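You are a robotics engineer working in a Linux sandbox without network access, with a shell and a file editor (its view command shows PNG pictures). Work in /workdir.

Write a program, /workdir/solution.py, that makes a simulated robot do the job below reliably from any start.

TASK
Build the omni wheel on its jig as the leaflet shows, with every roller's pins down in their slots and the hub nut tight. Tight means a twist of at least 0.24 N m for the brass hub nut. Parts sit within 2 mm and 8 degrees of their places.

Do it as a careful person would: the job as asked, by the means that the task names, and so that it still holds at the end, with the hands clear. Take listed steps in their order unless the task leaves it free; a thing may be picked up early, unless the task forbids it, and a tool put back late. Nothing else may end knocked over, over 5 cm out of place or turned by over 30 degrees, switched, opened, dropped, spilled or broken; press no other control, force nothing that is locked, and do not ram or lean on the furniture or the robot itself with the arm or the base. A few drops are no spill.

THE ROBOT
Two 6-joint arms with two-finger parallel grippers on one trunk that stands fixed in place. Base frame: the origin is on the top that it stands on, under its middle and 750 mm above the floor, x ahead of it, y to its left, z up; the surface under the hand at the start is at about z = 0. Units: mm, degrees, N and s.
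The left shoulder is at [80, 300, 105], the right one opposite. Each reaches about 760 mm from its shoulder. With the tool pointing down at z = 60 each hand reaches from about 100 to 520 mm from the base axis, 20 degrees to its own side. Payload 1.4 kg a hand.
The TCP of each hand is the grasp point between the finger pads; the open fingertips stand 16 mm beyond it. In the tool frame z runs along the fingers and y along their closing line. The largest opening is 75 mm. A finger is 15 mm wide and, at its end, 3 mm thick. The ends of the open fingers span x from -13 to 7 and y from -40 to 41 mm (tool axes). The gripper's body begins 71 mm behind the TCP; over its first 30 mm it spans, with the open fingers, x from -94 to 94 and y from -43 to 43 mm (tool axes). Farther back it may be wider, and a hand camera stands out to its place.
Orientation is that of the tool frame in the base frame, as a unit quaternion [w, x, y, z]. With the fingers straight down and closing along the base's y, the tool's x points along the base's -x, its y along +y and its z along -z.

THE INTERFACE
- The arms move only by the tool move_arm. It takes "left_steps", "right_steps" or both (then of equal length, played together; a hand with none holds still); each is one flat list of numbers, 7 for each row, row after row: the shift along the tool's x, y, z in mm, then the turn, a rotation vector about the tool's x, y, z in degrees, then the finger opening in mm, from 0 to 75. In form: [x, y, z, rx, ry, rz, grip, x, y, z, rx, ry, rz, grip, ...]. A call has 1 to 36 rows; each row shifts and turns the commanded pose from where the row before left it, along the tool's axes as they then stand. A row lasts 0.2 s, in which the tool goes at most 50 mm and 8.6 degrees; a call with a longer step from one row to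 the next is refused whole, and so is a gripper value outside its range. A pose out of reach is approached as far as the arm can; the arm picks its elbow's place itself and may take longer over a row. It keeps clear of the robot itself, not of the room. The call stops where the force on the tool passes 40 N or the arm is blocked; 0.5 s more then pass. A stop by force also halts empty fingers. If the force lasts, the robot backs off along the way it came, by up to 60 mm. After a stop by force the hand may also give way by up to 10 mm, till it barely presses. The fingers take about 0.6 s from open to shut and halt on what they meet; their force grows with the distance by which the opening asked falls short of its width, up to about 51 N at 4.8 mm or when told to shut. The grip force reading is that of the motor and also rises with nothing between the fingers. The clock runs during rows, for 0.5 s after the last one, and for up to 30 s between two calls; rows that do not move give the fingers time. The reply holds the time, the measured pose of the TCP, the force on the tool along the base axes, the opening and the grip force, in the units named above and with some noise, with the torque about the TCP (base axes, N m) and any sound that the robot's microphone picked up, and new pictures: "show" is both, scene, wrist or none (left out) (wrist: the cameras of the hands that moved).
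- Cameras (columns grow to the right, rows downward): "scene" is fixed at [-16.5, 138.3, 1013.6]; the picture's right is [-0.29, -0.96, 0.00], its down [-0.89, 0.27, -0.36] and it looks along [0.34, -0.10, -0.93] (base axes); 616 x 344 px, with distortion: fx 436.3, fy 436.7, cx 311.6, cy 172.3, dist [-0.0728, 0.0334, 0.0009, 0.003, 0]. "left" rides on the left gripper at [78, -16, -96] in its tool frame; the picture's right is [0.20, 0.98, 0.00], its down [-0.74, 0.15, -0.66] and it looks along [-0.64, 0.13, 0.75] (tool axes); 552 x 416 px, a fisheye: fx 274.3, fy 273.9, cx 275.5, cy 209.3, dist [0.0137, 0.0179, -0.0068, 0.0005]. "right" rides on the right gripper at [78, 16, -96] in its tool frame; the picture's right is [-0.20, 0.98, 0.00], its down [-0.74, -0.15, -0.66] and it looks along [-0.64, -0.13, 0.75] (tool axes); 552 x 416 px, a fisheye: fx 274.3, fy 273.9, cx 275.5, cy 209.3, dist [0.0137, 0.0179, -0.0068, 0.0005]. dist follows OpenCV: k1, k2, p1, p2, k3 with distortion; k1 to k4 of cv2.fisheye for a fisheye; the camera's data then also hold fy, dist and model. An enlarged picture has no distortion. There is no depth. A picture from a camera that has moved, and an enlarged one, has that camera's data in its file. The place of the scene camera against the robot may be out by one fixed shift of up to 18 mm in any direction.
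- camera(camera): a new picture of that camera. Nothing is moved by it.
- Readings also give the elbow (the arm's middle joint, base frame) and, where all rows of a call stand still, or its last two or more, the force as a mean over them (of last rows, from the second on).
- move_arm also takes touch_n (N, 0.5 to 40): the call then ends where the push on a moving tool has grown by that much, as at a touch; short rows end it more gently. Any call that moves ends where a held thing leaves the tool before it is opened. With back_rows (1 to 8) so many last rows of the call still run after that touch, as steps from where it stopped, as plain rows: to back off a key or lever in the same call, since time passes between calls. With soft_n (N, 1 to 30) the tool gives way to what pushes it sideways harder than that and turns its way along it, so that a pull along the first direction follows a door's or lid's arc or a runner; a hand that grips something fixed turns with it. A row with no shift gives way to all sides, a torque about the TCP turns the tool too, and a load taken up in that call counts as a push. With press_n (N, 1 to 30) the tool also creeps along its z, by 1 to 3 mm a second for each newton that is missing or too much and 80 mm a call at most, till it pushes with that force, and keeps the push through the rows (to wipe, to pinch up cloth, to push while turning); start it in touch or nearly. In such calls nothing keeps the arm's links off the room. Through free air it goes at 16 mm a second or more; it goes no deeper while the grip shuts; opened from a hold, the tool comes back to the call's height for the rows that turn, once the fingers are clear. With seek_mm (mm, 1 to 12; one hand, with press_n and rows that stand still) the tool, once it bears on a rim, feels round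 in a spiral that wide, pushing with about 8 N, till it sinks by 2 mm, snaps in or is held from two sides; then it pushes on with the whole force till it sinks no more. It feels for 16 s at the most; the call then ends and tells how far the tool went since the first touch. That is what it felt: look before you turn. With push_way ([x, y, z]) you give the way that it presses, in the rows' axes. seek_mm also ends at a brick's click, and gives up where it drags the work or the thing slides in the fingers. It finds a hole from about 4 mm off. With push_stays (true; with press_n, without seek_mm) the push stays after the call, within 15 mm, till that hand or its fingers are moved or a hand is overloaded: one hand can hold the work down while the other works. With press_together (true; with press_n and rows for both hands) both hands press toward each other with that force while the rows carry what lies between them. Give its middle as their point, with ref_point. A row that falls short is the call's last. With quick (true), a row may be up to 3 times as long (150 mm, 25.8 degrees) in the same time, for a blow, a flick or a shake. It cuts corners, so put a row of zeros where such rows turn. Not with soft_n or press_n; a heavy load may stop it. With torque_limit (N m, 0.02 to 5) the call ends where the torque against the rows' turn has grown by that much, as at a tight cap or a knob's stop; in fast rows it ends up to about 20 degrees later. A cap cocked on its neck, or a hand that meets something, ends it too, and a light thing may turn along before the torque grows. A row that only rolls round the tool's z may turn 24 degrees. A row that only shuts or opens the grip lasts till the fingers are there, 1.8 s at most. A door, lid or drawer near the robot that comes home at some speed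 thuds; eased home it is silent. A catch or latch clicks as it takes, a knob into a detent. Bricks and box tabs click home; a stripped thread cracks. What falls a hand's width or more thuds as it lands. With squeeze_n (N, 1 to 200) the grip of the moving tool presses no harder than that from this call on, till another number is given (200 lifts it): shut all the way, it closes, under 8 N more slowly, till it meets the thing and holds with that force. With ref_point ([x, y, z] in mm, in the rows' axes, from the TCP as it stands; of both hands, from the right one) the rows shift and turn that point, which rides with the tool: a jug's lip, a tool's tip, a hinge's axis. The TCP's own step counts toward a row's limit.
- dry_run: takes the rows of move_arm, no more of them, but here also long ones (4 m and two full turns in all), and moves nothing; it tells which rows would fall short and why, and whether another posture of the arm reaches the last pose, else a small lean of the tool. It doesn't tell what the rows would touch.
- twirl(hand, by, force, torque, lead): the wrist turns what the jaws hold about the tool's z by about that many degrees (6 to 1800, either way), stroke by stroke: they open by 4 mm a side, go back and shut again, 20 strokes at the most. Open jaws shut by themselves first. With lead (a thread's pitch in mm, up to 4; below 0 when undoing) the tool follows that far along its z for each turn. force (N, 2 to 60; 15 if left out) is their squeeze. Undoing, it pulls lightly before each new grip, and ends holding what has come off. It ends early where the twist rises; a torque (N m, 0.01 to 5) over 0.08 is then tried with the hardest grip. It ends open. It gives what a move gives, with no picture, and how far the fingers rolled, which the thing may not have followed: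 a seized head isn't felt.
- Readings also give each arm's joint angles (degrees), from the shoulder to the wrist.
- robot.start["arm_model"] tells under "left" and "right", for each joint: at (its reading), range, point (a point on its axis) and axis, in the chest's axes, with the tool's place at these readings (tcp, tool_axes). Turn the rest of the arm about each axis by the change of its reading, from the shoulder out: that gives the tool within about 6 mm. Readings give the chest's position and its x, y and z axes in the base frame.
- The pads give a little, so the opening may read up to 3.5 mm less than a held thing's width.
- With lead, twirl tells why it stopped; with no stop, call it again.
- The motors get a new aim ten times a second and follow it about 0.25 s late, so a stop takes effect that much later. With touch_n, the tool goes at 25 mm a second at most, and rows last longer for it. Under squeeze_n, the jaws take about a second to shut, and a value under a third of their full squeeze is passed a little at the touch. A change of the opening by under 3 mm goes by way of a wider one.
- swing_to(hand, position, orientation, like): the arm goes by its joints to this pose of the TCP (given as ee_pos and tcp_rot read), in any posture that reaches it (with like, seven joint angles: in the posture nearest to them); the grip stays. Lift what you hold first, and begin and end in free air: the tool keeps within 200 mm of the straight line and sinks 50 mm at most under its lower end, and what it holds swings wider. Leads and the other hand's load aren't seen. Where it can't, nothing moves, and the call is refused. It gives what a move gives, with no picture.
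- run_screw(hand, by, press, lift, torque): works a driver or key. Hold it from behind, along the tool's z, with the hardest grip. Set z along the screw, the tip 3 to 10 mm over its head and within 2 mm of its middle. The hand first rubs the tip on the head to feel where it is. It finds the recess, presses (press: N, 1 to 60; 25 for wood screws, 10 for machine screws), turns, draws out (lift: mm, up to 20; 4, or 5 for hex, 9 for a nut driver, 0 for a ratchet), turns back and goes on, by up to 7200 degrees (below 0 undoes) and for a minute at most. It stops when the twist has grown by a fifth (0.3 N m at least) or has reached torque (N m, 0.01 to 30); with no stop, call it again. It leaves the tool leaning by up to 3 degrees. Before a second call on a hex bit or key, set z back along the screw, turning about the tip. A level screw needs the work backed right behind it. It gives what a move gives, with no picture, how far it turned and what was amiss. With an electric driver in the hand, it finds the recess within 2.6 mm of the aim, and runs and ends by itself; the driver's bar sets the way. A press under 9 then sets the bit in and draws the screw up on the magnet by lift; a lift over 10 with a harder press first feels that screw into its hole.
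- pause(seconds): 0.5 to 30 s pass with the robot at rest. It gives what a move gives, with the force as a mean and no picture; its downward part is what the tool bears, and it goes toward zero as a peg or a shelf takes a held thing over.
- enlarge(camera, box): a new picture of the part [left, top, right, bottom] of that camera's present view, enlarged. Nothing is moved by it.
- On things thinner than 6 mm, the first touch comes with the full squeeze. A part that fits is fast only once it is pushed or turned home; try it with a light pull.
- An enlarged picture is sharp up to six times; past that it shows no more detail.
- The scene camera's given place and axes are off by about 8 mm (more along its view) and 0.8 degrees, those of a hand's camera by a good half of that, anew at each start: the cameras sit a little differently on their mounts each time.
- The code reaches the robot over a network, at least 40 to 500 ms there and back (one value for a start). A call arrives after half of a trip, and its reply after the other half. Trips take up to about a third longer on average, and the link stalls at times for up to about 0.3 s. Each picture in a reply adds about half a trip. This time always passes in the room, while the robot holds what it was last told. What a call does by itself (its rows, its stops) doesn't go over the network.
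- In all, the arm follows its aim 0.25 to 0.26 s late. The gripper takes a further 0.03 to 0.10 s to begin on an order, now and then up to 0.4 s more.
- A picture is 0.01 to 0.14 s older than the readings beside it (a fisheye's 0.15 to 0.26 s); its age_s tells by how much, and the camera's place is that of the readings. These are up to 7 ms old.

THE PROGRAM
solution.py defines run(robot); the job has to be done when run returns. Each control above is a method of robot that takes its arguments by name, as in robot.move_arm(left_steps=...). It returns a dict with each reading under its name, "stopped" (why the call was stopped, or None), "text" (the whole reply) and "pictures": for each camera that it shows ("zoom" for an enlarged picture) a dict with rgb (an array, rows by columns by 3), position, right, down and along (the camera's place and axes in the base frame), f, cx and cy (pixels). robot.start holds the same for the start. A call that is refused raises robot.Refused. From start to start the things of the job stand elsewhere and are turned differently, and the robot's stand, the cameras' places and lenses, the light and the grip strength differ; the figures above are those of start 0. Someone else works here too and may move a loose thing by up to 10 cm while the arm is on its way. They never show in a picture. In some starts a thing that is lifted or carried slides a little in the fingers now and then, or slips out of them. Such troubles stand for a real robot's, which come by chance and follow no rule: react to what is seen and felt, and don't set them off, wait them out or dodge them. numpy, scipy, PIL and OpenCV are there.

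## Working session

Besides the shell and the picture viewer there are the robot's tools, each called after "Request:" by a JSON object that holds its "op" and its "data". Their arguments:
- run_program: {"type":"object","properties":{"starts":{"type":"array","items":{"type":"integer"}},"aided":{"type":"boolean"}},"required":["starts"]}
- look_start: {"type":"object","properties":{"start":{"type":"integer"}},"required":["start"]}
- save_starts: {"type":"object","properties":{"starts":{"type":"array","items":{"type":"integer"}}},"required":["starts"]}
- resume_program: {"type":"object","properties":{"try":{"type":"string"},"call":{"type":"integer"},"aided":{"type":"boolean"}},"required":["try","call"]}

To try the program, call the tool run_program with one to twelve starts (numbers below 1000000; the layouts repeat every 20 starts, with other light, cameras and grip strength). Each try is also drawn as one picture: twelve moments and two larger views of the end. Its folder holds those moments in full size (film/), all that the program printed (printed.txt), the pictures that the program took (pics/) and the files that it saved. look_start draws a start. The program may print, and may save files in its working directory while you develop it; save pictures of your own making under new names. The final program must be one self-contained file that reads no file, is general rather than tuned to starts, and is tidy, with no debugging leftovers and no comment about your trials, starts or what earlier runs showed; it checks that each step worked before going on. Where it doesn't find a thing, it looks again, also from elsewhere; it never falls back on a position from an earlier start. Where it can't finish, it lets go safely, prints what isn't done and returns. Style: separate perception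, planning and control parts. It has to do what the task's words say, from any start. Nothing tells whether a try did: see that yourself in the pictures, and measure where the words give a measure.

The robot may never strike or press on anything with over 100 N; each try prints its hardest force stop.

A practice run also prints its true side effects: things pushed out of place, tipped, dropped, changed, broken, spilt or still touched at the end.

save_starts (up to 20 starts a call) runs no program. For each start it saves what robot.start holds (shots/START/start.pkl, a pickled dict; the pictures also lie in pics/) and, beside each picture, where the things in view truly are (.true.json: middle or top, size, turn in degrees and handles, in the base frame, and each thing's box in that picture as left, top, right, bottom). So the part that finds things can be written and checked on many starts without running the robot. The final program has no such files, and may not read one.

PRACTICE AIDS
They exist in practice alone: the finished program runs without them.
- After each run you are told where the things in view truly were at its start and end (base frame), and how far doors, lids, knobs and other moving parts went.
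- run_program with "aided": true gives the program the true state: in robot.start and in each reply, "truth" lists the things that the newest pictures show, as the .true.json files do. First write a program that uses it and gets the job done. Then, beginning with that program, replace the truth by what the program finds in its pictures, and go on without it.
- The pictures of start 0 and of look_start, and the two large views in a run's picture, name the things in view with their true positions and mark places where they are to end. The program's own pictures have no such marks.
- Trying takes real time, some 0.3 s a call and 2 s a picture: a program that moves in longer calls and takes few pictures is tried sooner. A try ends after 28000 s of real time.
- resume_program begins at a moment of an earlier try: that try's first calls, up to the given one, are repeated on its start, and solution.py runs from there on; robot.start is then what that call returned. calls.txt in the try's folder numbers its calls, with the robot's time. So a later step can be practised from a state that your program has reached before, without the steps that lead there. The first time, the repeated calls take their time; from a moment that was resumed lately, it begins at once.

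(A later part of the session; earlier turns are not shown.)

View /workdir/v/a.png

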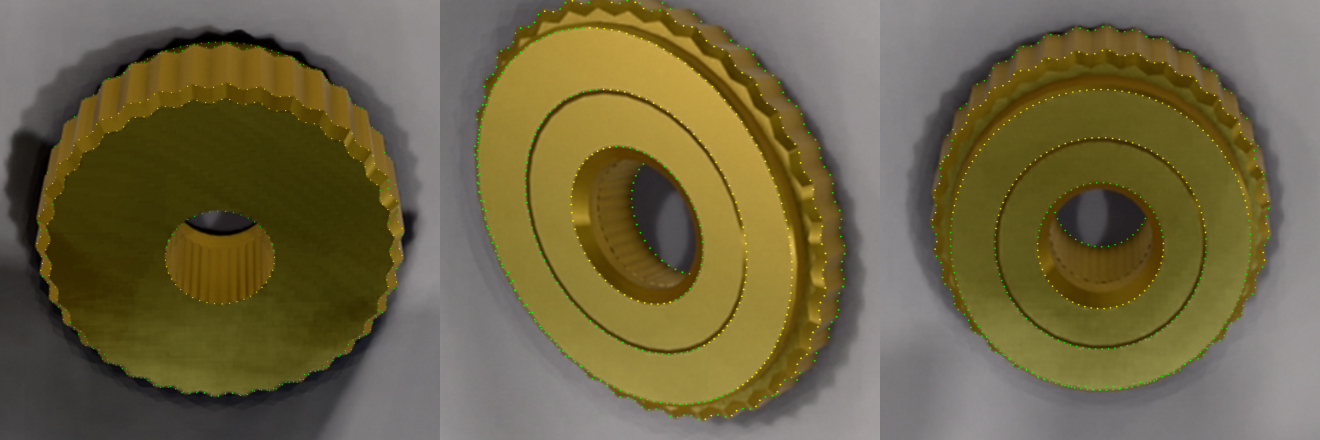

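```bash
cd /workdir && wc -l src/*.py && cat mk.sh && cat ed.py && cat src/a_geom.py src/b_shape.py
```

```text
    76 src/a_geom.py
   294 src/b_shape.py
   187 src/c_view.py
    57 src/d_find.py
   110 src/d_spot.py
   123 src/e_kin.py
   267 src/f_plan.py
   205 src/g_arm.py
   151 src/h_eye.py
    73 src/h_nut.py
   358 src/i_work.py
   111 src/j_job.py
    31 src/x1.py
    26 src/x2.py
    20 src/x3.py
    15 src/x4.py
    29 src/x5.py
    14 src/x6.py
    19 src/x7.py
     1 src/x8.py
    18 src/x9.py
    79 src/xbase.py
    32 src/z_dev.py
  2296 total
#!/bin/sh
cd /workdir/src; cat [a-w]_*.py "$@" > ../solution.py; cd ..; python3 -c "import solution"
def sub(f,*pairs):
    import glob
    f=glob.glob(f'/workdir/src/{f}*.py')[0];s=open(f).read()
    for a,b in zip(pairs[::2],pairs[1::2]):
        if isinstance(a,tuple):
            assert s.count(a[0])==1,(a[0],s.count(a[0]));i=s.index(a[0]);j=s.index(a[1],i+1) if a[1] else len(s);s=s[:i]+b+s[j:]
        else:
            assert s.count(a)==1,(a,s.count(a));s=s.replace(a,b)
    open(f,'w').write(s)
"""Builds the omni wheel on its jig.

The arms' readings are too rough for the fits, so every grasp and insertion is
steered by the hand cameras: the parts' drawings are fitted to enlarged
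pictures, and the held part is brought to its place as the camera sees both.
"""
import cv2
import numpy as np
from scipy.spatial.transform import Rotation

# =============================================================================
# Geometry (mm and degrees; a pose is a 4 x 4 matrix)
# =============================================================================

UP = np.array([0.0, 0.0, 1.0])
DOWN = np.diag([-1.0, 1.0, -1.0])  # the tool with its fingers straight down
norm = np.linalg.norm
inv = np.linalg.inv


def rot(vector):
    return Rotation.from_rotvec(np.radians(np.asarray(vector, float))).as_matrix()


def rotvec(T):
    return Rotation.from_matrix(T[..., :3, :3]).as_rotvec(degrees=True)


def pose(position=(0, 0, 0), R=None):
    T = np.eye(4)
    T[:3, 3] = position
    if R is not None:
        T[:3, :3] = R
    return T


def spin(angle, position=(0, 0, 0)):
    return pose(position, rot([0, 0, angle]))


def raised(T, height):
    return pose([0, 0, height]) @ T


def apply(T, points):
    return np.asarray(points, float) @ T[:3, :3].T + T[:3, 3]


def unit(v):
    v = np.asarray(v, float)
    return v / np.maximum(norm(v, axis=-1, keepdims=True), 1e-12)


def wrap(angle, period=360.0):
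    return (angle + period / 2) % period - period / 2


def bearing(v):
    return np.degrees(np.arctan2(v[1], v[0]))


def heading(angle):
    return np.array([np.cos(np.radians(angle)), np.sin(np.radians(angle)), 0.0])


def turn_between(a, b):
    """The shortest rotation vector that takes direction a to direction b."""
    axis = np.cross(a, b)
    return unit(axis) * np.degrees(np.arctan2(norm(axis), np.dot(a, b)))


def jacobian(function, x):
    here = function(x)
    return np.array([(function(x + 1e-3 * e) - here) / 1e-3 for e in np.eye(len(x))]).T


# =============================================================================
# Perception: drawings of the parts
# =============================================================================


def ring(radius, n=48, phase=0.0):
    a = np.radians(phase) + np.arange(n) * 2 * np.pi / n
    return radius * np.c_[np.cos(a), np.sin(a)]


def hexagon(across_flats):
    return ring(across_flats / np.sqrt(3), 6, 30)


def sixfold(outline, phase):
    return [outline @ rot([0, 0, phase + 60 * k])[:2, :2].T for k in range(6)]


class Shape:
    """A part made of upright prisms and turned bodies, with the edges that a camera sees."""

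    CELL, HALF, LAYER = 0.25, 64.0, 0.5  # the grid that tells what hides what

    def __init__(self, bottom, top, radius, face=None, period=60.0, spacing=1.5):
        self.bottom, self.top, self.radius = bottom, top, radius
        self.face = face  # how high the outline lies by which it is spotted; None: by its colour
        self.period, self.spacing = period, spacing  # period: its symmetry; 0 if round
        side = int(2 * self.HALF / self.CELL)
        self.solid = np.zeros((int((top - bottom) / self.LAYER) + 1, side, side), bool)
        self.edges = np.zeros((0, 12))  # point, tangent and the normals of both faces
        self.profiles = np.zeros((0, 3))  # height, radius and slope of turned bodies
        self.prisms = []
        self.members = []  # the parts of an assembly, with their poses

    def _cells(self, xy):
        return (xy + self.HALF) / self.CELL

    def fill(self, outline, z0, z1, hole=False):
        mask = np.zeros(self.solid.shape[1:], np.uint8)
        cv2.fillPoly(mask, [np.int32(np.round(self._cells(outline) * 16))], 1, shift=4)
        mask = (cv2.dilate if hole else cv2.erode)(mask, np.ones((3, 3), np.uint8)) > 0
        levels = self.bottom + (np.arange(len(self.solid)) + 0.5) * self.LAYER
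        for k in np.flatnonzero((levels > z0) & (levels <= z1)):
            self.solid[k][mask] = not hole
        if not hole:
            self.prisms.append((outline, z0, z1))

    def contains(self, P):
        ij = np.clip(np.rint(self._cells(P[..., :2])), 0, self.solid.shape[1] - 1).astype(int)
        k = np.floor((P[..., 2] - self.bottom) / self.LAYER).astype(int)
        inside = (k >= 0) & (k < len(self.solid))
        return inside & self.solid[np.where(inside, k, 0), ij[..., 1], ij[..., 0]]

    def line(self, a, b, face1, face2):
        a, b = np.asarray(a, float), np.asarray(b, float)
        n = max(1, round(norm(b - a) / self.spacing))
        points = a + (b - a) * ((np.arange(n) + 0.5) / n)[:, None]
        rest = np.tile(np.r_[unit(b - a), face1, face2], (n, 1))
        self.edges = np.vstack([self.edges, np.c_[points, rest]])

    def rim(self, outline, z, face, closed=True):
        """A level edge; the material lies to the left of the outline."""
        ends = np.roll(outline, -1, 0) if closed else outline[1:]
        for a, b in zip(outline, ends):
            self.line([*a, z], [*b, z], unit([b[1] - a[1], a[0] - b[0], 0]), face)

    def corners(self, outline, z0, z1):
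        d = unit(np.roll(outline, -1, 0) - outline)
        walls = np.c_[d[:, 1], -d[:, 0], np.zeros(len(d))]
        for point, after, before in zip(outline, walls, np.roll(walls, 1, 0)):
            if np.cross(before, after)[2] > 0.7:
                self.line([*point, z0], [*point, z1], before, after)

    def turned(self, heights, radii):
        heights, radii = np.asarray(heights, float), np.asarray(radii, float)
        z = np.linspace(heights[0], heights[-1], 2 + round(np.ptp(heights) / self.spacing))
        r = np.interp(z, heights, radii)
        self.profiles = np.vstack([self.profiles, np.c_[z, r, np.gradient(r, z)][1:-1]])
        for k in range(len(heights) - 1):
            self.fill(ring(min(radii[k:k + 2])), heights[k], heights[k + 1])

    def disc(self, radius, z0, z1, foot=-UP):
        self.turned([z0, z1], [radius, radius])
        n = max(16, round(2 * np.pi * radius / self.spacing))
        outline = ring(radius / np.cos(np.pi / n), n)
        self.rim(outline, z1, UP)
        self.rim(outline, z0, foot)

    def stack(self, part, height):
        self.members.append((part, pose([0, 0, height])))
        first = round((height - self.bottom) / self.LAYER)
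        self.solid[first:first + len(part.solid)] |= part.solid

    def lay(self, part, T):
        """Adds a turned part that lies on its side."""
        self.members.append((part, T))
        along, radii = part.profiles[:, :2].T
        for z in np.arange(-radii.max() + 0.5, radii.max() - 1, 1.0):
            half = np.sqrt(np.maximum(radii ** 2 - max(abs(z), abs(z + 1)) ** 2, 0))
            side = half[:, None] * np.cross(UP, T[:3, 2])
            middle = T[:3, 3] + along[:, None] * T[:3, 2]
            outline = np.vstack([middle + side, (middle - side)[::-1]])[:, :2]
            self.fill(outline, T[2, 3] + z, T[2, 3] + z + 1)

    def facing(self, eye):
        P, D = self.edges[:, :3], self.edges[:, 3:6]
        view = unit(eye - P)
        a, b = (view * self.edges[:, 6:9]).sum(1), (view * self.edges[:, 9:]).sum(1)
        keep = np.maximum(a, b) > 0.06
        found = [(P[keep], D[keep], np.minimum(a, b)[keep] < 0)]
        z, r, slope = self.profiles.T
        cosine = (r + slope * (eye[2] - z)) / max(np.hypot(*eye[:2]), 1e-6)
        z, r, slope, cosine = (v[abs(cosine) < 0.9] for v in (z, r, slope, cosine))
        for side in (-1, 1):
            angle = np.arctan2(eye[1], eye[0]) + side * np.arccos(cosine)
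            out = np.c_[np.cos(angle), np.sin(angle)]
            found.append((np.c_[out * r[:, None], z], np.c_[out * slope[:, None], np.ones(len(z))],
                          np.ones(len(z), bool)))
        for part, T in self.members:
            P, D, outline = part.facing(apply(inv(T), eye))
            thin = slice(None, None, max(1, round(self.spacing / part.spacing)))
            found.append((apply(T, P[thin]), D[thin] @ T[:3, :3].T, outline[thin]))
        return [np.concatenate(column) for column in zip(*found)]

    def unhidden(self, P, eye):
        """The indices of the points that this part doesn't hide from eye."""
        view = unit(eye - P)
        free = np.arange(len(P))
        reach = np.arange(0.9, 1.5 * (self.top - self.bottom), 0.8)
        for part in np.array_split(reach, 1 + len(reach) // 12):
            rays = P[free, None] + view[free, None] * part[:, None]
            free = free[~self.contains(rays).any(1)]
        return free

    def visible(self, eye):
        """The points and tangents of the edges seen from eye, and which lie on an outline."""
        P, D, outline = self.facing(eye)
        free = self.unhidden(P, eye)
        return P[free], D[free], outline[free]


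# All parts share one frame: the origin under the axis, hexagon corners at 30 degrees.
RIM, BOSS, SPOKE = 58.8, 23.9, 3.93  # radii, and a spoke's half width
GAP, SLOT, SLOT_END = 17.83, 2.3, 23.25  # half widths of a roller's gap and slots
ROLLER_CIRCLE, ROLLER_RADIUS, ROLLER_END, ROLLER_HALF, PIN = 50.0, 9.88, 7.5, 17.0, 2.0
# Heights over the jig's foot.
HUB_SEAT, MIDDLE_SEAT, COVER_SEAT, NUT_SEAT = 16.0, 31.7, 53.2, 66.8
PEG_TOP, SHAFT_TOP, STUD_TOP = 25.8, 66.0, 76.0
SLOT_TOPS = (31.5, 53.0)
PIN_SUNK = 3.0  # a seated roller's axis under the top of its slots
TRAY_FLOOR = 4.0


def spoke_outline(slotted):
    out, across = heading(30)[:2], heading(-60)[:2]
    half = [[np.sqrt(BOSS ** 2 - SPOKE ** 2), SPOKE], [2 * GAP + SPOKE * np.sqrt(3), SPOKE]]
    if slotted:
        half += [(ROLLER_CIRCLE + a) * out + b * across
                 for a, b in ((-SLOT, GAP), (-SLOT, SLOT_END), (SLOT, SLOT_END), (SLOT, GAP))]
    corner = 30 - np.degrees(np.arcsin(GAP / RIM))
    half = np.array(half + [RIM * heading(a)[:2] for a in np.linspace(corner, 0, 4)[:-1]])
    return np.vstack([half * [1, -1], [[RIM, 0]], half[::-1]])


def add_spokes(shape, phase, z0, z1, slotted):
    for plain, cut in zip(sixfold(spoke_outline(False), phase),
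                          sixfold(spoke_outline(slotted), phase)):
        shape.fill(cut, z0, z1)
        if slotted:
            shape.fill(plain, z0, z1 - PIN_SUNK - PIN)
        shape.rim(cut, z1, UP, closed=False)
        shape.rim(plain, z0, -UP, closed=False)
        shape.corners(plain[1:-1], z0, z1)


def add_post(shape, width, z0, z1):
    """A hexagonal post with a chamfered end."""
    body, end, shoulder = hexagon(width), hexagon(width - 2.9), z1 - 2.35
    shape.fill(body, z0, shoulder)
    shape.fill(end, shoulder, z1)
    shape.rim(body, z0, -UP)
    shape.corners(body, z0, shoulder)
    shape.rim(body, shoulder, UP)
    shape.rim(end, z1, UP)


def add_bore(shape, outline, top):
    shape.fill(outline, -1, top + 1, hole=True)
    shape.rim(outline[::-1], top, UP)
    shape.rim(outline[::-1], 0, -UP)


def draw_peg():
    shape = Shape(0, 26, 12, spacing=0.4)
    add_post(shape, 12.0, HUB_SEAT, PEG_TOP)
    return shape


def draw_jig():
    shape = Shape(0, 16, 62.0, face=16, period=0)
    shape.disc(62.0, 0.8, HUB_SEAT - 0.8)
    shape.rim(ring(61.15, 250), HUB_SEAT, UP)
    return shape


def draw_hub():
    shape = Shape(0, 60, RIM, face=19)
    add_spokes(shape, 0, 0, SLOT_TOPS[0] - HUB_SEAT, slotted=True)
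    shape.disc(BOSS, 0, MIDDLE_SEAT - HUB_SEAT)
    add_post(shape, 20.0, MIDDLE_SEAT - HUB_SEAT, SHAFT_TOP - HUB_SEAT)
    shape.turned([SHAFT_TOP - HUB_SEAT, STUD_TOP - HUB_SEAT - 1], [4.8, 4.8])
    shape.rim(ring(4.0, 20), STUD_TOP - HUB_SEAT, UP)
    return shape


def draw_middle():
    shape = Shape(0, 22, RIM, face=25)
    add_spokes(shape, 0, 0, 4.0, slotted=False)
    add_spokes(shape, 30, 8.3, SLOT_TOPS[1] - MIDDLE_SEAT, slotted=True)
    shape.disc(BOSS, 0, COVER_SEAT - MIDDLE_SEAT)
    add_bore(shape, hexagon(20.45), COVER_SEAT - MIDDLE_SEAT)
    return shape


def draw_cover():
    shape = Shape(0, 14, RIM, face=7)
    add_spokes(shape, 30, 0, 4.0, slotted=False)
    shape.disc(BOSS, 0, NUT_SEAT - COVER_SEAT)
    add_bore(shape, hexagon(20.45), NUT_SEAT - COVER_SEAT)
    return shape


def draw_nut():
    shape = Shape(0, 14, 18, period=10.0, spacing=0.7)
    knurl = ring(1, 72) * np.tile([1, 0.966], 36)[:, None]
    shape.fill(18 * knurl, 1.2, 12.8)
    shape.fill(17 * knurl, 0, 14)
    shape.rim(18 * knurl, 1.2, -UP)
    shape.rim(18 * knurl, 12.8, UP)
    shape.rim(17 * knurl, 14, UP)
    add_bore(shape, ring(5.3, 44), 14)
    return shape


def draw_roller():
    """The red barrel, with its axis along z."""
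    shape = Shape(-17, 17, 23, period=0, spacing=0.6)
    z = np.linspace(-ROLLER_HALF, ROLLER_HALF, 15)
    shape.turned(z, ROLLER_RADIUS - (ROLLER_RADIUS - ROLLER_END) * (z / ROLLER_HALF) ** 2)
    for side in (-1, 1):
        shape.rim(ring(ROLLER_END, 72), side * ROLLER_HALF, side * UP)
    return shape


def lying(position, angle):
    """The pose of a level roller whose axis has that bearing; its x points down."""
    return pose(position, rot([0, 0, angle]) @ rot([0, 90, 0]))


def roller_seat(layer, slot):
    angle = 60 * slot + (30, 0)[layer]
    return lying(ROLLER_CIRCLE * heading(angle) + UP * (SLOT_TOPS[layer] - PIN_SUNK), angle + 90)


PEG, JIG, HUB, MIDDLE, COVER = draw_peg(), draw_jig(), draw_hub(), draw_middle(), draw_cover()
NUT, ROLLER = draw_nut(), draw_roller()
SEATS = {HUB: HUB_SEAT, MIDDLE: MIDDLE_SEAT, COVER: COVER_SEAT, NUT: NUT_SEAT}
NAMES = {JIG: "the jig", HUB: "the grey hub plate", MIDDLE: "the blue middle plate",
         COVER: "the white cover plate", NUT: "the brass hub nut", ROLLER: "a roller"}


def draw_wheel(parts, rollers):
    """The jig with what has been put on it."""
    shape = Shape(0, max([HUB_SEAT] + [SEATS[p] + p.top for p in parts]) + 1, JIG.radius,
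                  JIG.face, period=60.0 if parts else 0)
    shape.stack(JIG, 0)
    for part in parts:
        shape.stack(part, SEATS[part])
    for layer, slot in rollers:
        shape.lay(ROLLER, roller_seat(layer, slot))
    return shape


# A finger in the tool's frame, level by level: z, back x, front x and thickness.
FINGER = np.array([[15.0, -8, 5, 3], [8, -13, 10, 4.3], [0, -18, 13, 5.3], [-12, -25, 14, 7],
                   [-48, -45, 16, 22], [-68, -80, 17, 23]])
APEX = np.array([5.0, 1.7, 14.5])  # the tip as the hand's camera sees it; y from the pad


def finger_levels(width, side):
    return np.array([[(x, side * (width / 2 + y), z) for x in (back, front) for y in (0, thick)]
                     for z, back, front, thick in FINGER])
```

```bash
cd /workdir && cat src/i_work.py
```

```text
# =============================================================================
# Control: finding, taking and fitting a part with one hand
# =============================================================================

# Places to look from, as distance and bearing from the arm's foot toward the other arm.
BETWEEN_ARMS = np.array([290.0, 80.0, 0.0])
LOOKOUTS = [(220, -15), (340, -8), (335, 38), (200, 55), (350, 65), (330, -45), (150, -60)]


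class Worker:
    def __init__(self, robot, side, wheel):
        self.arm = Arm(robot, side)
        self.kin, self.wheel = self.arm.kin, wheel
        self.eye = Eye(self.arm, wheel)
        self.inward = -1 if side == "left" else 1
        self.knows_fingers = False
        self.vacated = {}  # where each kind of part was last taken from the bench

    def lookout(self, radius, angle, yaw=0.0):
        way = self.inward * angle
        return pose(self.arm.chain.foot + radius * heading(way) + TRAVEL * UP, rot([0, 0, way + yaw]) @ DOWN)

    def joints(self, T, near=None):
        q = self.kin.joints(T, near)
        if q is None:
            raise Trouble(f"the {self.arm.side} arm doesn't reach {np.round(T[:3, 3])}")
        return q

    def park(self):
        self.look_from(self.lookout(250, -32))

    def find_own_fingers(self):
        """Learns where the camera sits on the hand from the fingertips before the bare table."""
        arm = self.arm
        for place in ((230, 75), (180, 60), (180, 85), (300, 50), (250, 10), (250, 65, 30)):
            self.look_from(self.lookout(*place))
            tips, mount = [], self.kin.mount
            for opening in (22, 75):
                arm.set_grip(opening)
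                corners = [(x, side * (opening / 2 + 30), 14) for x in (-25, 35) for side in (-1, 1)]
                view = arm.enlarged(apply(arm.tool @ self.kin.mount @ inv(mount), corners))
                rays = {side: find_fingertip(view, mount, side, arm.width) for side in (-1, 1)}
                tips += [(side, arm.width, ray) for side, ray in rays.items() if ray is not None]
                if len(tips) < 2:
                    break
                mount, miss = fit_mount(self.kin.mount, tips)
                dbg(arm.side, 'mount', len(tips), miss, (mount - self.kin.mount)[:3, 3])
            if len(tips) >= 3 and miss < 0.3:
                self.kin.mount, arm.finger_margin, self.knows_fingers = mount, 1.2, True
                return
        raise Trouble(f"the {arm.side} camera doesn't make out the fingertips")

    # --- finding

    def look_over(self, point, yaw=0.0):
        """Brings the camera over a point, or as near as the leaflet and the arm's reach allow."""
        way = point - self.arm.chain.foot
        T = self.lookout(norm(way[:2]), self.inward * bearing(way), yaw) @ pose([-30, 0, 0])
        self.look_from(T)

    def look_from(self, T):
        foot = self.arm.chain.foot
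        way = (T[:3, 3] - foot) * [1, 1, 0]
        near, far = (foot + unit(way) * np.clip(norm(way), 130, reach) for reach in (380, 440))
        far[0] = min(far[0], FRONT - 25)
        q = self.joints(pose(near + 90 * UP, T[:3, :3]))
        self.arm.travel(shifted(self.kin, q, far + TRAVEL * UP))

    def loose(self, shape, T):
        """Whether something seen at T can be a part that lies beside the wheel."""
        if shape.face or self.eye.wheel_seen is None:
            return True
        camera, middle = self.kin.camera(self.arm.q)[:3, 3], self.eye.wheel_seen.pose[:3, 3]
        sight = np.linspace(T[:3, 3], camera, 60) - middle
        return not (norm(sight[sight[:, 2] < 65, :2], axis=1) < JIG.radius + 3).any()

    def find_here(self, shape):
        """The left hand takes the rollers nearest to it, the right hand the farthest."""
        found = [T for T in self.eye.candidates(shape) if self.loose(shape, T)]
        if shape is ROLLER:
            found.sort(key=lambda T: -self.inward * norm(T[:3, 3] - abs(self.arm.chain.foot)))
        for near in found[:4]:
            seen = self.eye.measure(shape, near, 8, (-4, 0, 4))
            if seen and tilt_of(shape, seen.pose) < 14 and -8 < seen.pose[2, 3] < 32:
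                return seen if seen.pose[0, 3] < LEAFLET else self.confirm(shape, seen)
        return None

    def confirm(self, shape, seen):
        """Tells a part from its picture on the leaflet, which shifts when seen from elsewhere."""
        x, y, _ = self.arm.tool[:3, 3]
        way = (seen.pose - self.arm.tool)[:3, 3]
        aside = np.cross(UP, heading(bearing(way))) * 70 * np.sign(self.arm.chain.foot[1] - y + 0.1)
        self.look_from(pose(aside + [x, y, 0], rot([0, 0, bearing(way - aside)]) @ DOWN))
        again = self.eye.measure(shape, seen.pose, 10, (-4, 0, 4))
        return again if again and norm((again.pose - seen.pose)[:3, 3]) < 14 else None

    def find(self, shape, last=None):
        """Looks for a loose part, first near its last place, then from everywhere."""
        self.arm.rise()
        self.arm.grip = 75.0
        places = [self.lookout(*place) for place in LOOKOUTS]
        if last is not None:
            self.look_over(last)
            seen = self.find_here(shape)
            if seen:
                return seen
            places.sort(key=lambda T: norm(T[:2, 3] - last[:2]))
        for T in places:
            self.look_from(T)
            seen = self.find_here(shape)
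            if seen:
                return seen
        raise Missing(f"the {self.arm.side} hand doesn't find {NAMES.get(shape, 'the wheel')}")

    def find_wheel(self):
        eye, shape, near, seen = self.eye, self.wheel.shape, self.wheel.place, None
        if near is not None:
            self.look_over(near[:3, 3])
            seen = eye.measure(shape, near, 35, (-8, -4, 0, 4, 8))
        if seen is None:
            seen = self.find(shape, BETWEEN_ARMS if near is None else near[:3, 3])
            seen = eye.measure(shape, seen.pose, 3, np.arange(0, 360, 60)) or seen
        eye.wheel_seen = seen if eye.practised else self.study("wheel", shape, seen, (0, 0))
        self.wheel.place = eye.wheel_seen.pose
        if not self.wheel.parts:
            self.find_peg()

    def study(self, name, shape, seen, floor):
        """Looks at a part from several sides, which tells the arm's errors."""
        self.eye.learn(name, shape, seen, floor)
        for yaw in (-65, 0, 65):
            self.look_over(seen.pose[:3, 3], yaw)
            again = self.eye.measure(shape, seen.pose, 20, (-5, 0, 5))
            if again:
                seen = again
                self.eye.learn(name, shape, seen, floor)
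        self.eye.practised = True
        dbg('state', self.kin.state[:18], self.arm.lag)
        return seen

    def find_peg(self):
        """Turns the wheel's frame to the peg, once two sides agree on its bearing."""
        eye, found = self.eye, []
        for yaw in (-40, 35, 0, -75, 75, 15):
            self.look_over(eye.wheel_seen.pose[:3, 3], yaw)
            eye.watch(12, learn=True)
            angle = eye.peg_bearing()
            if angle is not None:
                gaps = [wrap(other - angle, 60) for other in found]
                found.append(angle)
                if gaps and abs(min(gaps, key=abs)) < 2:
                    turn = angle + min(gaps, key=abs) / 2 - bearing(eye.wheel_seen.pose[:3, 0])
                    eye.wheel_seen.T = eye.wheel_seen.T @ spin(turn)
                    return
        raise Trouble("the jig's peg can't be made out")

    # --- taking

    def take(self, shape, seen, seat):
        arm, eye, grip = self.arm, self.eye, GRIPS[shape]
        plan = plan_grasp(self.kin, shape, level(shape, seen.pose), eye.wheel_seen.pose, seat)
        if plan is None:
            raise Missing(f"the {arm.side} arm doesn't reach {NAMES[shape]}")
        hold, tool = plan
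        on_wheel = norm((seen.pose - eye.wheel_seen.pose)[:2, 3]) < JIG.radius
        opening = grip.opening
        if shape is ROLLER:  # the lower finger of a leaning hand has to clear the bench
            opening = 32 if on_wheel else opening - 32 * abs(tool[2, 1])
        arm.rise()
        arm.grip = opening
        arm.travel(self.joints(tool))

        def around_it():
            return (abs((inv(tool) @ arm.tool)[:3, 3]) < [1.8, 1.8, 1.3]).all()

        for span, height, good in ((14, 22, lambda: True), (7, 0, around_it)):
            seen = eye.measure(shape, seen.pose, span, (-4, 0, 4))
            if seen is None:
                raise Trouble(f"{NAMES[shape]} isn't where it was")
            eye.learn(NAMES[shape], shape, seen, (0, TRAY_FLOOR))
            tool = tool_for(shape, hold, level(shape, seen.pose), tool)
            arm.line_to(self.joints(raised(tool, height), arm.q), good)
        eye.hold = inv(arm.tool) @ seen.pose
        eye.hold[1, 3] = 0
        arm.relax()
        arm.set_grip(0, grip.squeeze)
        dbg('gripped', arm.width, arm.reply[arm.side + '_grip_force'], eye.hold[:3, 3])
        if not -4.5 < arm.width - grip.width < 3:
            self.let_go(opening)
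            raise Trouble(f"the fingers didn't close on {NAMES[shape]}")
        eye.held = shape
        if not on_wheel:
            self.vacated[shape] = level(shape, seen.pose)
        arm.swing_shoulder(self.kin.lifted(arm.q, 6)[SHOULDER])
        arm.rise()

    def let_go(self, opening, clear=14):
        arm = self.arm
        arm.relax()
        arm.set_grip(opening)
        self.eye.held = None
        arm.swing_shoulder(self.kin.lifted(arm.q, clear)[SHOULDER])

    def set_down(self):
        """Puts the held part on a free place of the bench, to take it anew."""
        arm, eye, shape = self.arm, self.eye, self.eye.held
        places = [T for kind, T in self.vacated.items()
                  if kind is shape and T[0, 3] < LEAFLET or kind.face and shape is NUT]
        _, tool, place = min(((*easiest(self.kin, shape, eye.hold, T, LEANS), T) for T in places),
                             key=lambda way: way[0], default=(None,) * 3)
        if tool is None:
            raise Trouble(f"there is no place to set {NAMES[shape]} down")
        arm.travel(self.joints(tool))
        arm.line_to(self.kin.lifted(self.joints(tool, arm.q), 10))
        arm.swing_shoulder(self.kin.lifted(arm.q, -15)[SHOULDER])
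        self.let_go(GRIPS[shape].opening)
        return place[:3, 3]

    # --- fitting

    def height_over(self, seat):
        return (inv(self.eye.wheel_seen.pose) @ self.arm.tool @ self.eye.hold)[2, 3] - seat[2, 3]

    def line_up(self, seat, tool):
        """Brings the held part over its seat, so well that the shoulder alone can lower it in."""
        arm, eye, kin, shape = self.arm, self.eye, self.kin, self.eye.held
        entry = ENTRIES[shape]

        def lined_up(slack=1.0):
            here, there = arm.tool @ eye.hold, kin.tool(hover) @ eye.hold
            misses = entry_misses(kin, shape, eye.hold, goal, arm.q)
            return (-3 < here[2, 3] - there[2, 3] < 4 and (abs(misses) < slack * entry.tolerance).all()
                    and norm(turn_between(here[:3, 2], there[:3, 2])) < 1.2 * slack)

        for attempt in range(6):
            goal = eye.wheel_seen.pose @ seat
            tool = tool_for(shape, eye.hold, goal, tool)
            gate = self.joints(raised(tool, entry.gates[0]), arm.q)
            hover = kin.lifted(gate, entry.hover - entry.gates[0], eye.hold[:3, 3])
            if attempt: dbg('line up', entry_misses(kin, shape, eye.hold, goal, arm.q), self.height_over(seat), 'elbow', arm.q[ELBOW])
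            if lined_up(1 + 0.3 * attempt):
                return tool
            arm.line_to(hover, lined_up if attempt else lambda: True)
            eye.watch(6 if attempt == 0 else 3, learn=attempt == 0)
        raise Trouble(f"{NAMES[shape]} doesn't line up")

    def lower(self, seat, tool):
        """Lowers the held part into its fit; where it hangs up, slides it there under a light push."""
        arm, eye, shape = self.arm, self.eye, self.eye.held
        caught = ENTRIES[shape].caught
        for beyond in (2, 4, 7, 10, 13, None):
            drop = max(caught - 5 - self.height_over(seat), -6 if beyond != 2 else -40)
            arm.swing_shoulder(self.kin.lifted(arm.q, drop, eye.hold[:3, 3])[SHOULDER], 0.5)
            eye.watch()
            dbg('LOWERED', NAMES[shape], self.height_over(seat), (inv(eye.wheel_seen.pose @ seat) @ arm.tool @ eye.hold)[:3, 2:].T.ravel() * [57, 57, 0, 1, 1, 1], arm.reply[arm.side + '_wrist_force'])
            if self.height_over(seat) < caught:
                break
            if beyond is None:
                raise Trouble(f"{NAMES[shape]} doesn't go in")
            goal = eye.wheel_seen.pose @ seat
            arm.nudge(wrist_turns(self.kin, shape, eye.hold, goal, arm.q, beyond))
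        if shape not in (ROLLER, NUT):
            tool = tool_for(shape, eye.hold, eye.wheel_seen.pose @ seat, tool)
            arm.follow(straight(self.kin, arm.q, self.joints(raised(tool, -4), arm.q), 3.5))
            dbg('down?', self.height_over(seat), arm.reply[arm.side + '_wrist_force'])

    def put_in(self, seat):
        arm, eye, shape = self.arm, self.eye, self.eye.held
        for _ in range(2):
            tool = plan_place(self.kin, shape, eye.hold, eye.wheel_seen.pose, seat)[1]
            if tool is None:
                raise Trouble(f"{NAMES[shape]} can't be fitted as it is held")
            hold = eye.hold
            arm.travel(self.joints(tool))
            eye.watch(10, (-6, -3, 0, 3, 6), learn=True)
            if norm((eye.hold - hold)[:3, 3]) < 2.5 and norm((eye.hold - hold)[:3, 2]) < 0.07:
                break
        self.lower(seat, self.line_up(seat, tool))

    def tighten(self):
        """Tightens the nut that is on the stud. It is never lifted, as the wheel would come along."""
        arm, turner = self.arm, NutTurner(self.arm, self.eye.wheel_seen.pose[:3, 3])
        if self.eye.held is None:
            arm.grip = GRIPS[NUT].opening + 6
            arm.travel(turner.stroke[0])
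            arm.line_to(turner.stroke[0])
        held, self.eye.held, arm.fixed = self.eye.held, None, True
        try:
            if held:
                turner.runs_freely()
            turner.tighten()
            self.wheel.tight = True
        finally:
            self.let_go(GRIPS[NUT].opening)
            arm.fixed = False

    def on_stud(self, seen):
        x, y, z = (seen.pose - self.eye.wheel_seen.pose)[:3, 3]
        return np.hypot(x, y) < 6 and NUT_SEAT - 4 < z < STUD_TOP

    def sits(self, shape, seat, seen):
        """Whether a part that was seen on the wheel is home."""
        if seen is None or (shape is NUT and not self.wheel.tight):
            return False
        goal = self.eye.wheel_seen.pose @ seat
        dbg('PLACED', NAMES[shape], (inv(goal) @ seen.pose)[:3, 3], norm(np.cross(seen.pose[:3, 2], goal[:3, 2])) * 57)
        miss, tilt = (seen.pose - goal)[:3, 3], norm(np.cross(seen.pose[:3, 2], goal[:3, 2]))
        aside = 5 if shape.face else 2  # a plate is centred by its bore better than it is seen
        return norm(miss[:2]) < aside and -3 < miss[2] < 2.2 and tilt < np.radians(4)

    def inspect(self, shape, seat):
        self.look_over(self.eye.wheel_seen.pose[:3, 3])
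        return self.eye.on_wheel(shape, seat)

    def install(self, seat):
        shape = self.eye.held
        try:
            self.put_in(seat)
        except Trouble as trouble:
            dbg('AGAIN', trouble)
            if self.eye.held is None:
                raise
            self.put_in(seat)
        self.finish(shape, seat)

    def finish(self, shape, seat):
        """Tightens the nut or lets the part go, and looks whether it is home."""
        if shape is NUT:
            self.tighten()
        else:
            self.let_go(24 if shape is ROLLER else GRIPS[shape].opening)
        if shape is ROLLER and self.sits(shape, seat, self.eye.on_wheel(shape, seat)):
            return
        if not self.sits(shape, seat, self.inspect(shape, seat)):
            raise Trouble(f"{NAMES[shape]} isn't home")


def level(shape, T):
    """The pose that a part seen at T has if it lies flat."""
    axis = unit(T[:3, 2] * [1, 1, 0]) if shape is ROLLER else UP
    return pose(T[:3, 3], rot(turn_between(T[:3, 2], axis)) @ T[:3, :3])


class Wheel:
    """What has been built so far, and where it was last seen."""

    def __init__(self):
        self.parts, self.rollers, self.shape, self.place = [], [], JIG, None
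        self.tight = False

    def add(self, shape, slot):
        if shape is ROLLER:
            self.rollers.append(slot)
        else:
            self.parts.append(shape)
        self.shape = draw_wheel(self.parts, self.rollers)
```

```bash
cd /workdir && cat src/j_job.py src/z_dev.py src/h_nut.py; cat src/x8.py
```

```text
# =============================================================================
# The job
# =============================================================================


class Job:
    TRIES = 8

    def __init__(self, robot):
        self.robot, self.wheel = robot, Wheel()
        self.left, self.right = (Worker(robot, side, self.wheel) for side in ("left", "right"))
        self.active = None
        self.last_places = {ROLLER: np.array([310.0, -170.0, 0.0])}

    def other(self, worker):
        return self.right if worker is self.left else self.left

    def call(self, worker):
        """Gives the bench to one hand, with nothing in the fingers."""
        if self.active and self.active.eye.held is not None:
            shape = self.active.eye.held
            self.last_places[shape] = self.active.set_down()
        if self.active is not worker:
            self.other(worker).park()
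            self.active = worker
        if not worker.knows_fingers:
            worker.find_own_fingers()

    def attempt(self, worker, shape, seat, after_trouble):
        self.call(worker)
        if shape is HUB and not worker.eye.practised:
            hub = worker.study(NAMES[HUB], HUB, worker.find(HUB), (0, TRAY_FLOOR))
            self.last_places[HUB] = hub.pose[:3, 3]
        if worker.eye.wheel_seen is None:
            worker.find_wheel()
        seen = None
        if after_trouble and shape in {**self.left.vacated, **self.right.vacated}:
            seen = worker.inspect(shape, seat)
            if worker.sits(shape, seat, seen):
                return
            if shape is NUT and seen and worker.on_stud(seen):
                worker.finish(shape, seat)
                return
        if seen is None:
            if after_trouble:
                worker.find_wheel()
            seen = worker.find(shape, self.last_places.get(shape))
            self.last_places[shape] = seen.pose[:3, 3]
        worker.take(shape, seen, seat)
        worker.install(seat)

    def fit(self, worker, shape, slot=None):
        seat = roller_seat(*slot) if shape is ROLLER else pose([0, 0, SEATS[shape]])
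        for count in range(self.TRIES):
            try:
                self.attempt(worker, shape, seat, count > 0)
            except (Trouble, self.robot.Refused) as trouble:
                dbg('TROUBLE')
                print(f"trying again: {trouble}")
                if isinstance(trouble, Missing) and self.wheel.parts or slot and count % 3 == 2:
                    worker = self.other(worker)
            else:
                self.wheel.add(shape, slot)
                return
        raise Trouble(f"gave up on {NAMES[shape]}")

    def fit_rollers(self, layer):
        """The right hand, on the rollers' side, fills all slots but those that it reaches badly."""
        def for_left(slot):
            left, right = (roller_strain(worker.kin, self.wheel.place, roller_seat(*slot))
                           for worker in (self.left, self.right))
            return right > left + 14

        slots = {(layer, k): for_left((layer, k)) for k in range(6)}
        for slot in sorted(slots, key=slots.get, reverse=True):
            self.fit(self.left if slots[slot] else self.right, ROLLER, slot)

    def build(self):
        self.fit(self.left, HUB)
        self.fit_rollers(0)
        self.fit(self.left, MIDDLE)
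        self.fit_rollers(1)
        self.fit(self.left, COVER)
        self.fit(self.left, NUT)

    def undone(self):
        left = [NAMES[part] for part in SEATS if part not in self.wheel.parts]
        missing = 12 - len(self.wheel.rollers)
        return left + [f"{missing} of the rollers"] * bool(missing)

    def clear_hands(self):
        for worker in (self.left, self.right):
            try:
                if worker.eye.held is not None:
                    worker.set_down()
                if worker is self.active:
                    worker.park()
            except (Trouble, self.robot.Refused) as trouble:
                print(f"the {worker.arm.side} hand isn't clear: {trouble}")


def run(robot):
    job = Job(robot)
    try:
        job.build()
        print("The wheel is built and its nut is tight.")
    except Trouble as trouble:
        print(f"Stopped: {trouble}. Not done: {', '.join(job.undone())}.")
    finally:
        job.clear_hands()


# ---- dev harness
import pickle as _pk, traceback as _tb
np.set_printoptions(precision=2, suppress=True, linewidth=170)
_run = run
class _Rec:
    def __init__(s, r): s._r = r; s.log = []; s.start = r.start; s.Refused = r.Refused; s.n = 0; s.t = 0; s.truth = r.start.get('truth')
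    def __getattr__(s, name):
        def f(**k):
            try: r = getattr(s._r, name)(**k)
            except s.Refused as e: s.log.append((name, k, str(e))); raise
            c = dict(r); c['pictures'] = {n: {a: b for a, b in p.items() if a != 'rgb'} for n, p in r['pictures'].items()}
            s.log.append((name, k, c)); s.t = r.get('t', s.t)
            if r['pictures']: s.n += 1; s.truth = r.get('truth')
            extra = [l for l in r['text'].split('\n') if not l.startswith(('t:', 'left', 'right', 'chest', 'taken')) and 'times;' not in l]
            if extra: print('   !!', len(s.log), name, extra)
            return r
        return f
def dbg(*a): print(f'[c{len(_R.log)} p{_R.n} t{_R.t:.0f}]', *[round(float(x), 2) if isinstance(x, (float, np.floating)) else x for x in a])
_N = []
def note(kind, arm, eye, **k):
    _N.append(dict(k, kind=kind, call=len(_R.log), n=_R.n, side=arm.side, q=arm.q, width=arm.width, mount=arm.kin.mount, cam=arm.kin.camera(arm.q), cast=arm.cast, state=arm.kin.state[:18].copy(),
        held=NAMES.get(eye.held), hold=eye.hold, parts=[NAMES[p] for p in eye.wheel.parts], rollers=list(eye.wheel.rollers), wheel=eye.wheel_seen and eye.wheel_seen.pose))
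def run(robot):
    global _R
    _R = _Rec(robot)
    try: _run(_R)
    except Exception: print(_tb.format_exc())
    finally:
        if 'replay' not in robot.start: _pk.dump(({k: v for k, v in robot.start.items() if k != 'pictures'}, _R.log, _N), open('rec.pkl', 'wb'))
        print(' ' * 3000)

# =============================================================================
# Control: turning the nut with the fingers
# =============================================================================


class NutTurner:
    """Turns the nut once it is on the stud. The light grip slips before it could turn the jig."""

    LIGHT, HARD = 9, 50  # squeeze in N
    SEATED, ENOUGH, PLENTY = 0.06, 0.31, 0.40  # twist in N m, beyond what the joints' friction shows

    def __init__(self, arm, axis):
        self.arm, self.axis = arm, axis
        self.stroke = plan_stroke(arm.kin, axis)
        self.free_twists = [0.1]
        if len(self.stroke) < 6:
            raise Missing(f"the {arm.side} arm can't turn the nut")

    def twists(self, step, rows):
        """Turns clockwise as far as the wrist goes, and yields the nut's twist every few rows."""
        path = plan_turn(self.arm.kin, self.arm.q, self.axis, step)
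        for first in range(0, len(path), rows):
            self.arm.follow(path[first:first + rows], still=3)
            arm = self.arm; dbg('tw', arm.q[ROLL], arm.twist - np.median(self.free_twists), arm.reply[arm.side + "_moment"], arm.reply[arm.side + "_wrist_force"], (arm.aim - arm.q)[ROLL], arm.tool[:3, 3] - self.axis)
            yield self.arm.twist - np.median(self.free_twists)

    def regrasp(self):
        """Opens, winds the hand back to the stroke's beginning and shuts it lightly on the nut."""
        arm, start = self.arm, self.stroke[0]

        def centred():
            return abs(arm.tool - arm.kin.tool(start)).max() < 2

        arm.relax()
        arm.set_grip(GRIPS[NUT].opening + 6)
        arm.settle(start, [q for q in self.stroke[:0:-1] if q[ROLL] > arm.q[ROLL]])
        if not centred():
            arm.line_to(start, centred)
        arm.set_grip(0, self.LIGHT)
        if abs(arm.width - GRIPS[NUT].width) > 3:
            raise Trouble("the fingers didn't close on the nut")

    def runs_freely(self):
        """One stroke under the light grip; it ends early where the nut seems to meet the cover."""
        for twist in self.twists(STROKE_STEP, 12):
            if len(self.free_twists) < 20:
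                self.free_twists.append(self.arm.twist)
            if twist > self.SEATED:
                return False
        return True

    def turns_tight(self):
        """Small steps under the hard grip, till the twist shows that the nut is tight."""
        self.arm.set_grip(0, self.HARD)
        firm = 0
        for _, twist in zip(range(14), self.twists(2, 1)):
            firm += (twist > self.ENOUGH) + (twist > self.PLENTY)
            if firm >= 4:
                return True
        return False

    def tighten(self):
        """Strokes till the nut is tight, for up to half as many turns again as the stud has."""
        strokes = int(1.5 * NUT_TURN / (STROKE_STEP * (len(self.stroke) - 1)))
        for count in range(strokes + 2):
            self.regrasp()
            if not self.runs_freely() or count >= 0.8 * strokes:
                self.regrasp()
                if self.turns_tight():
                    return
        raise Trouble("the nut doesn't get tight")

Job.TRIES=3;Job.fit_rollers=lambda s,l:None
```

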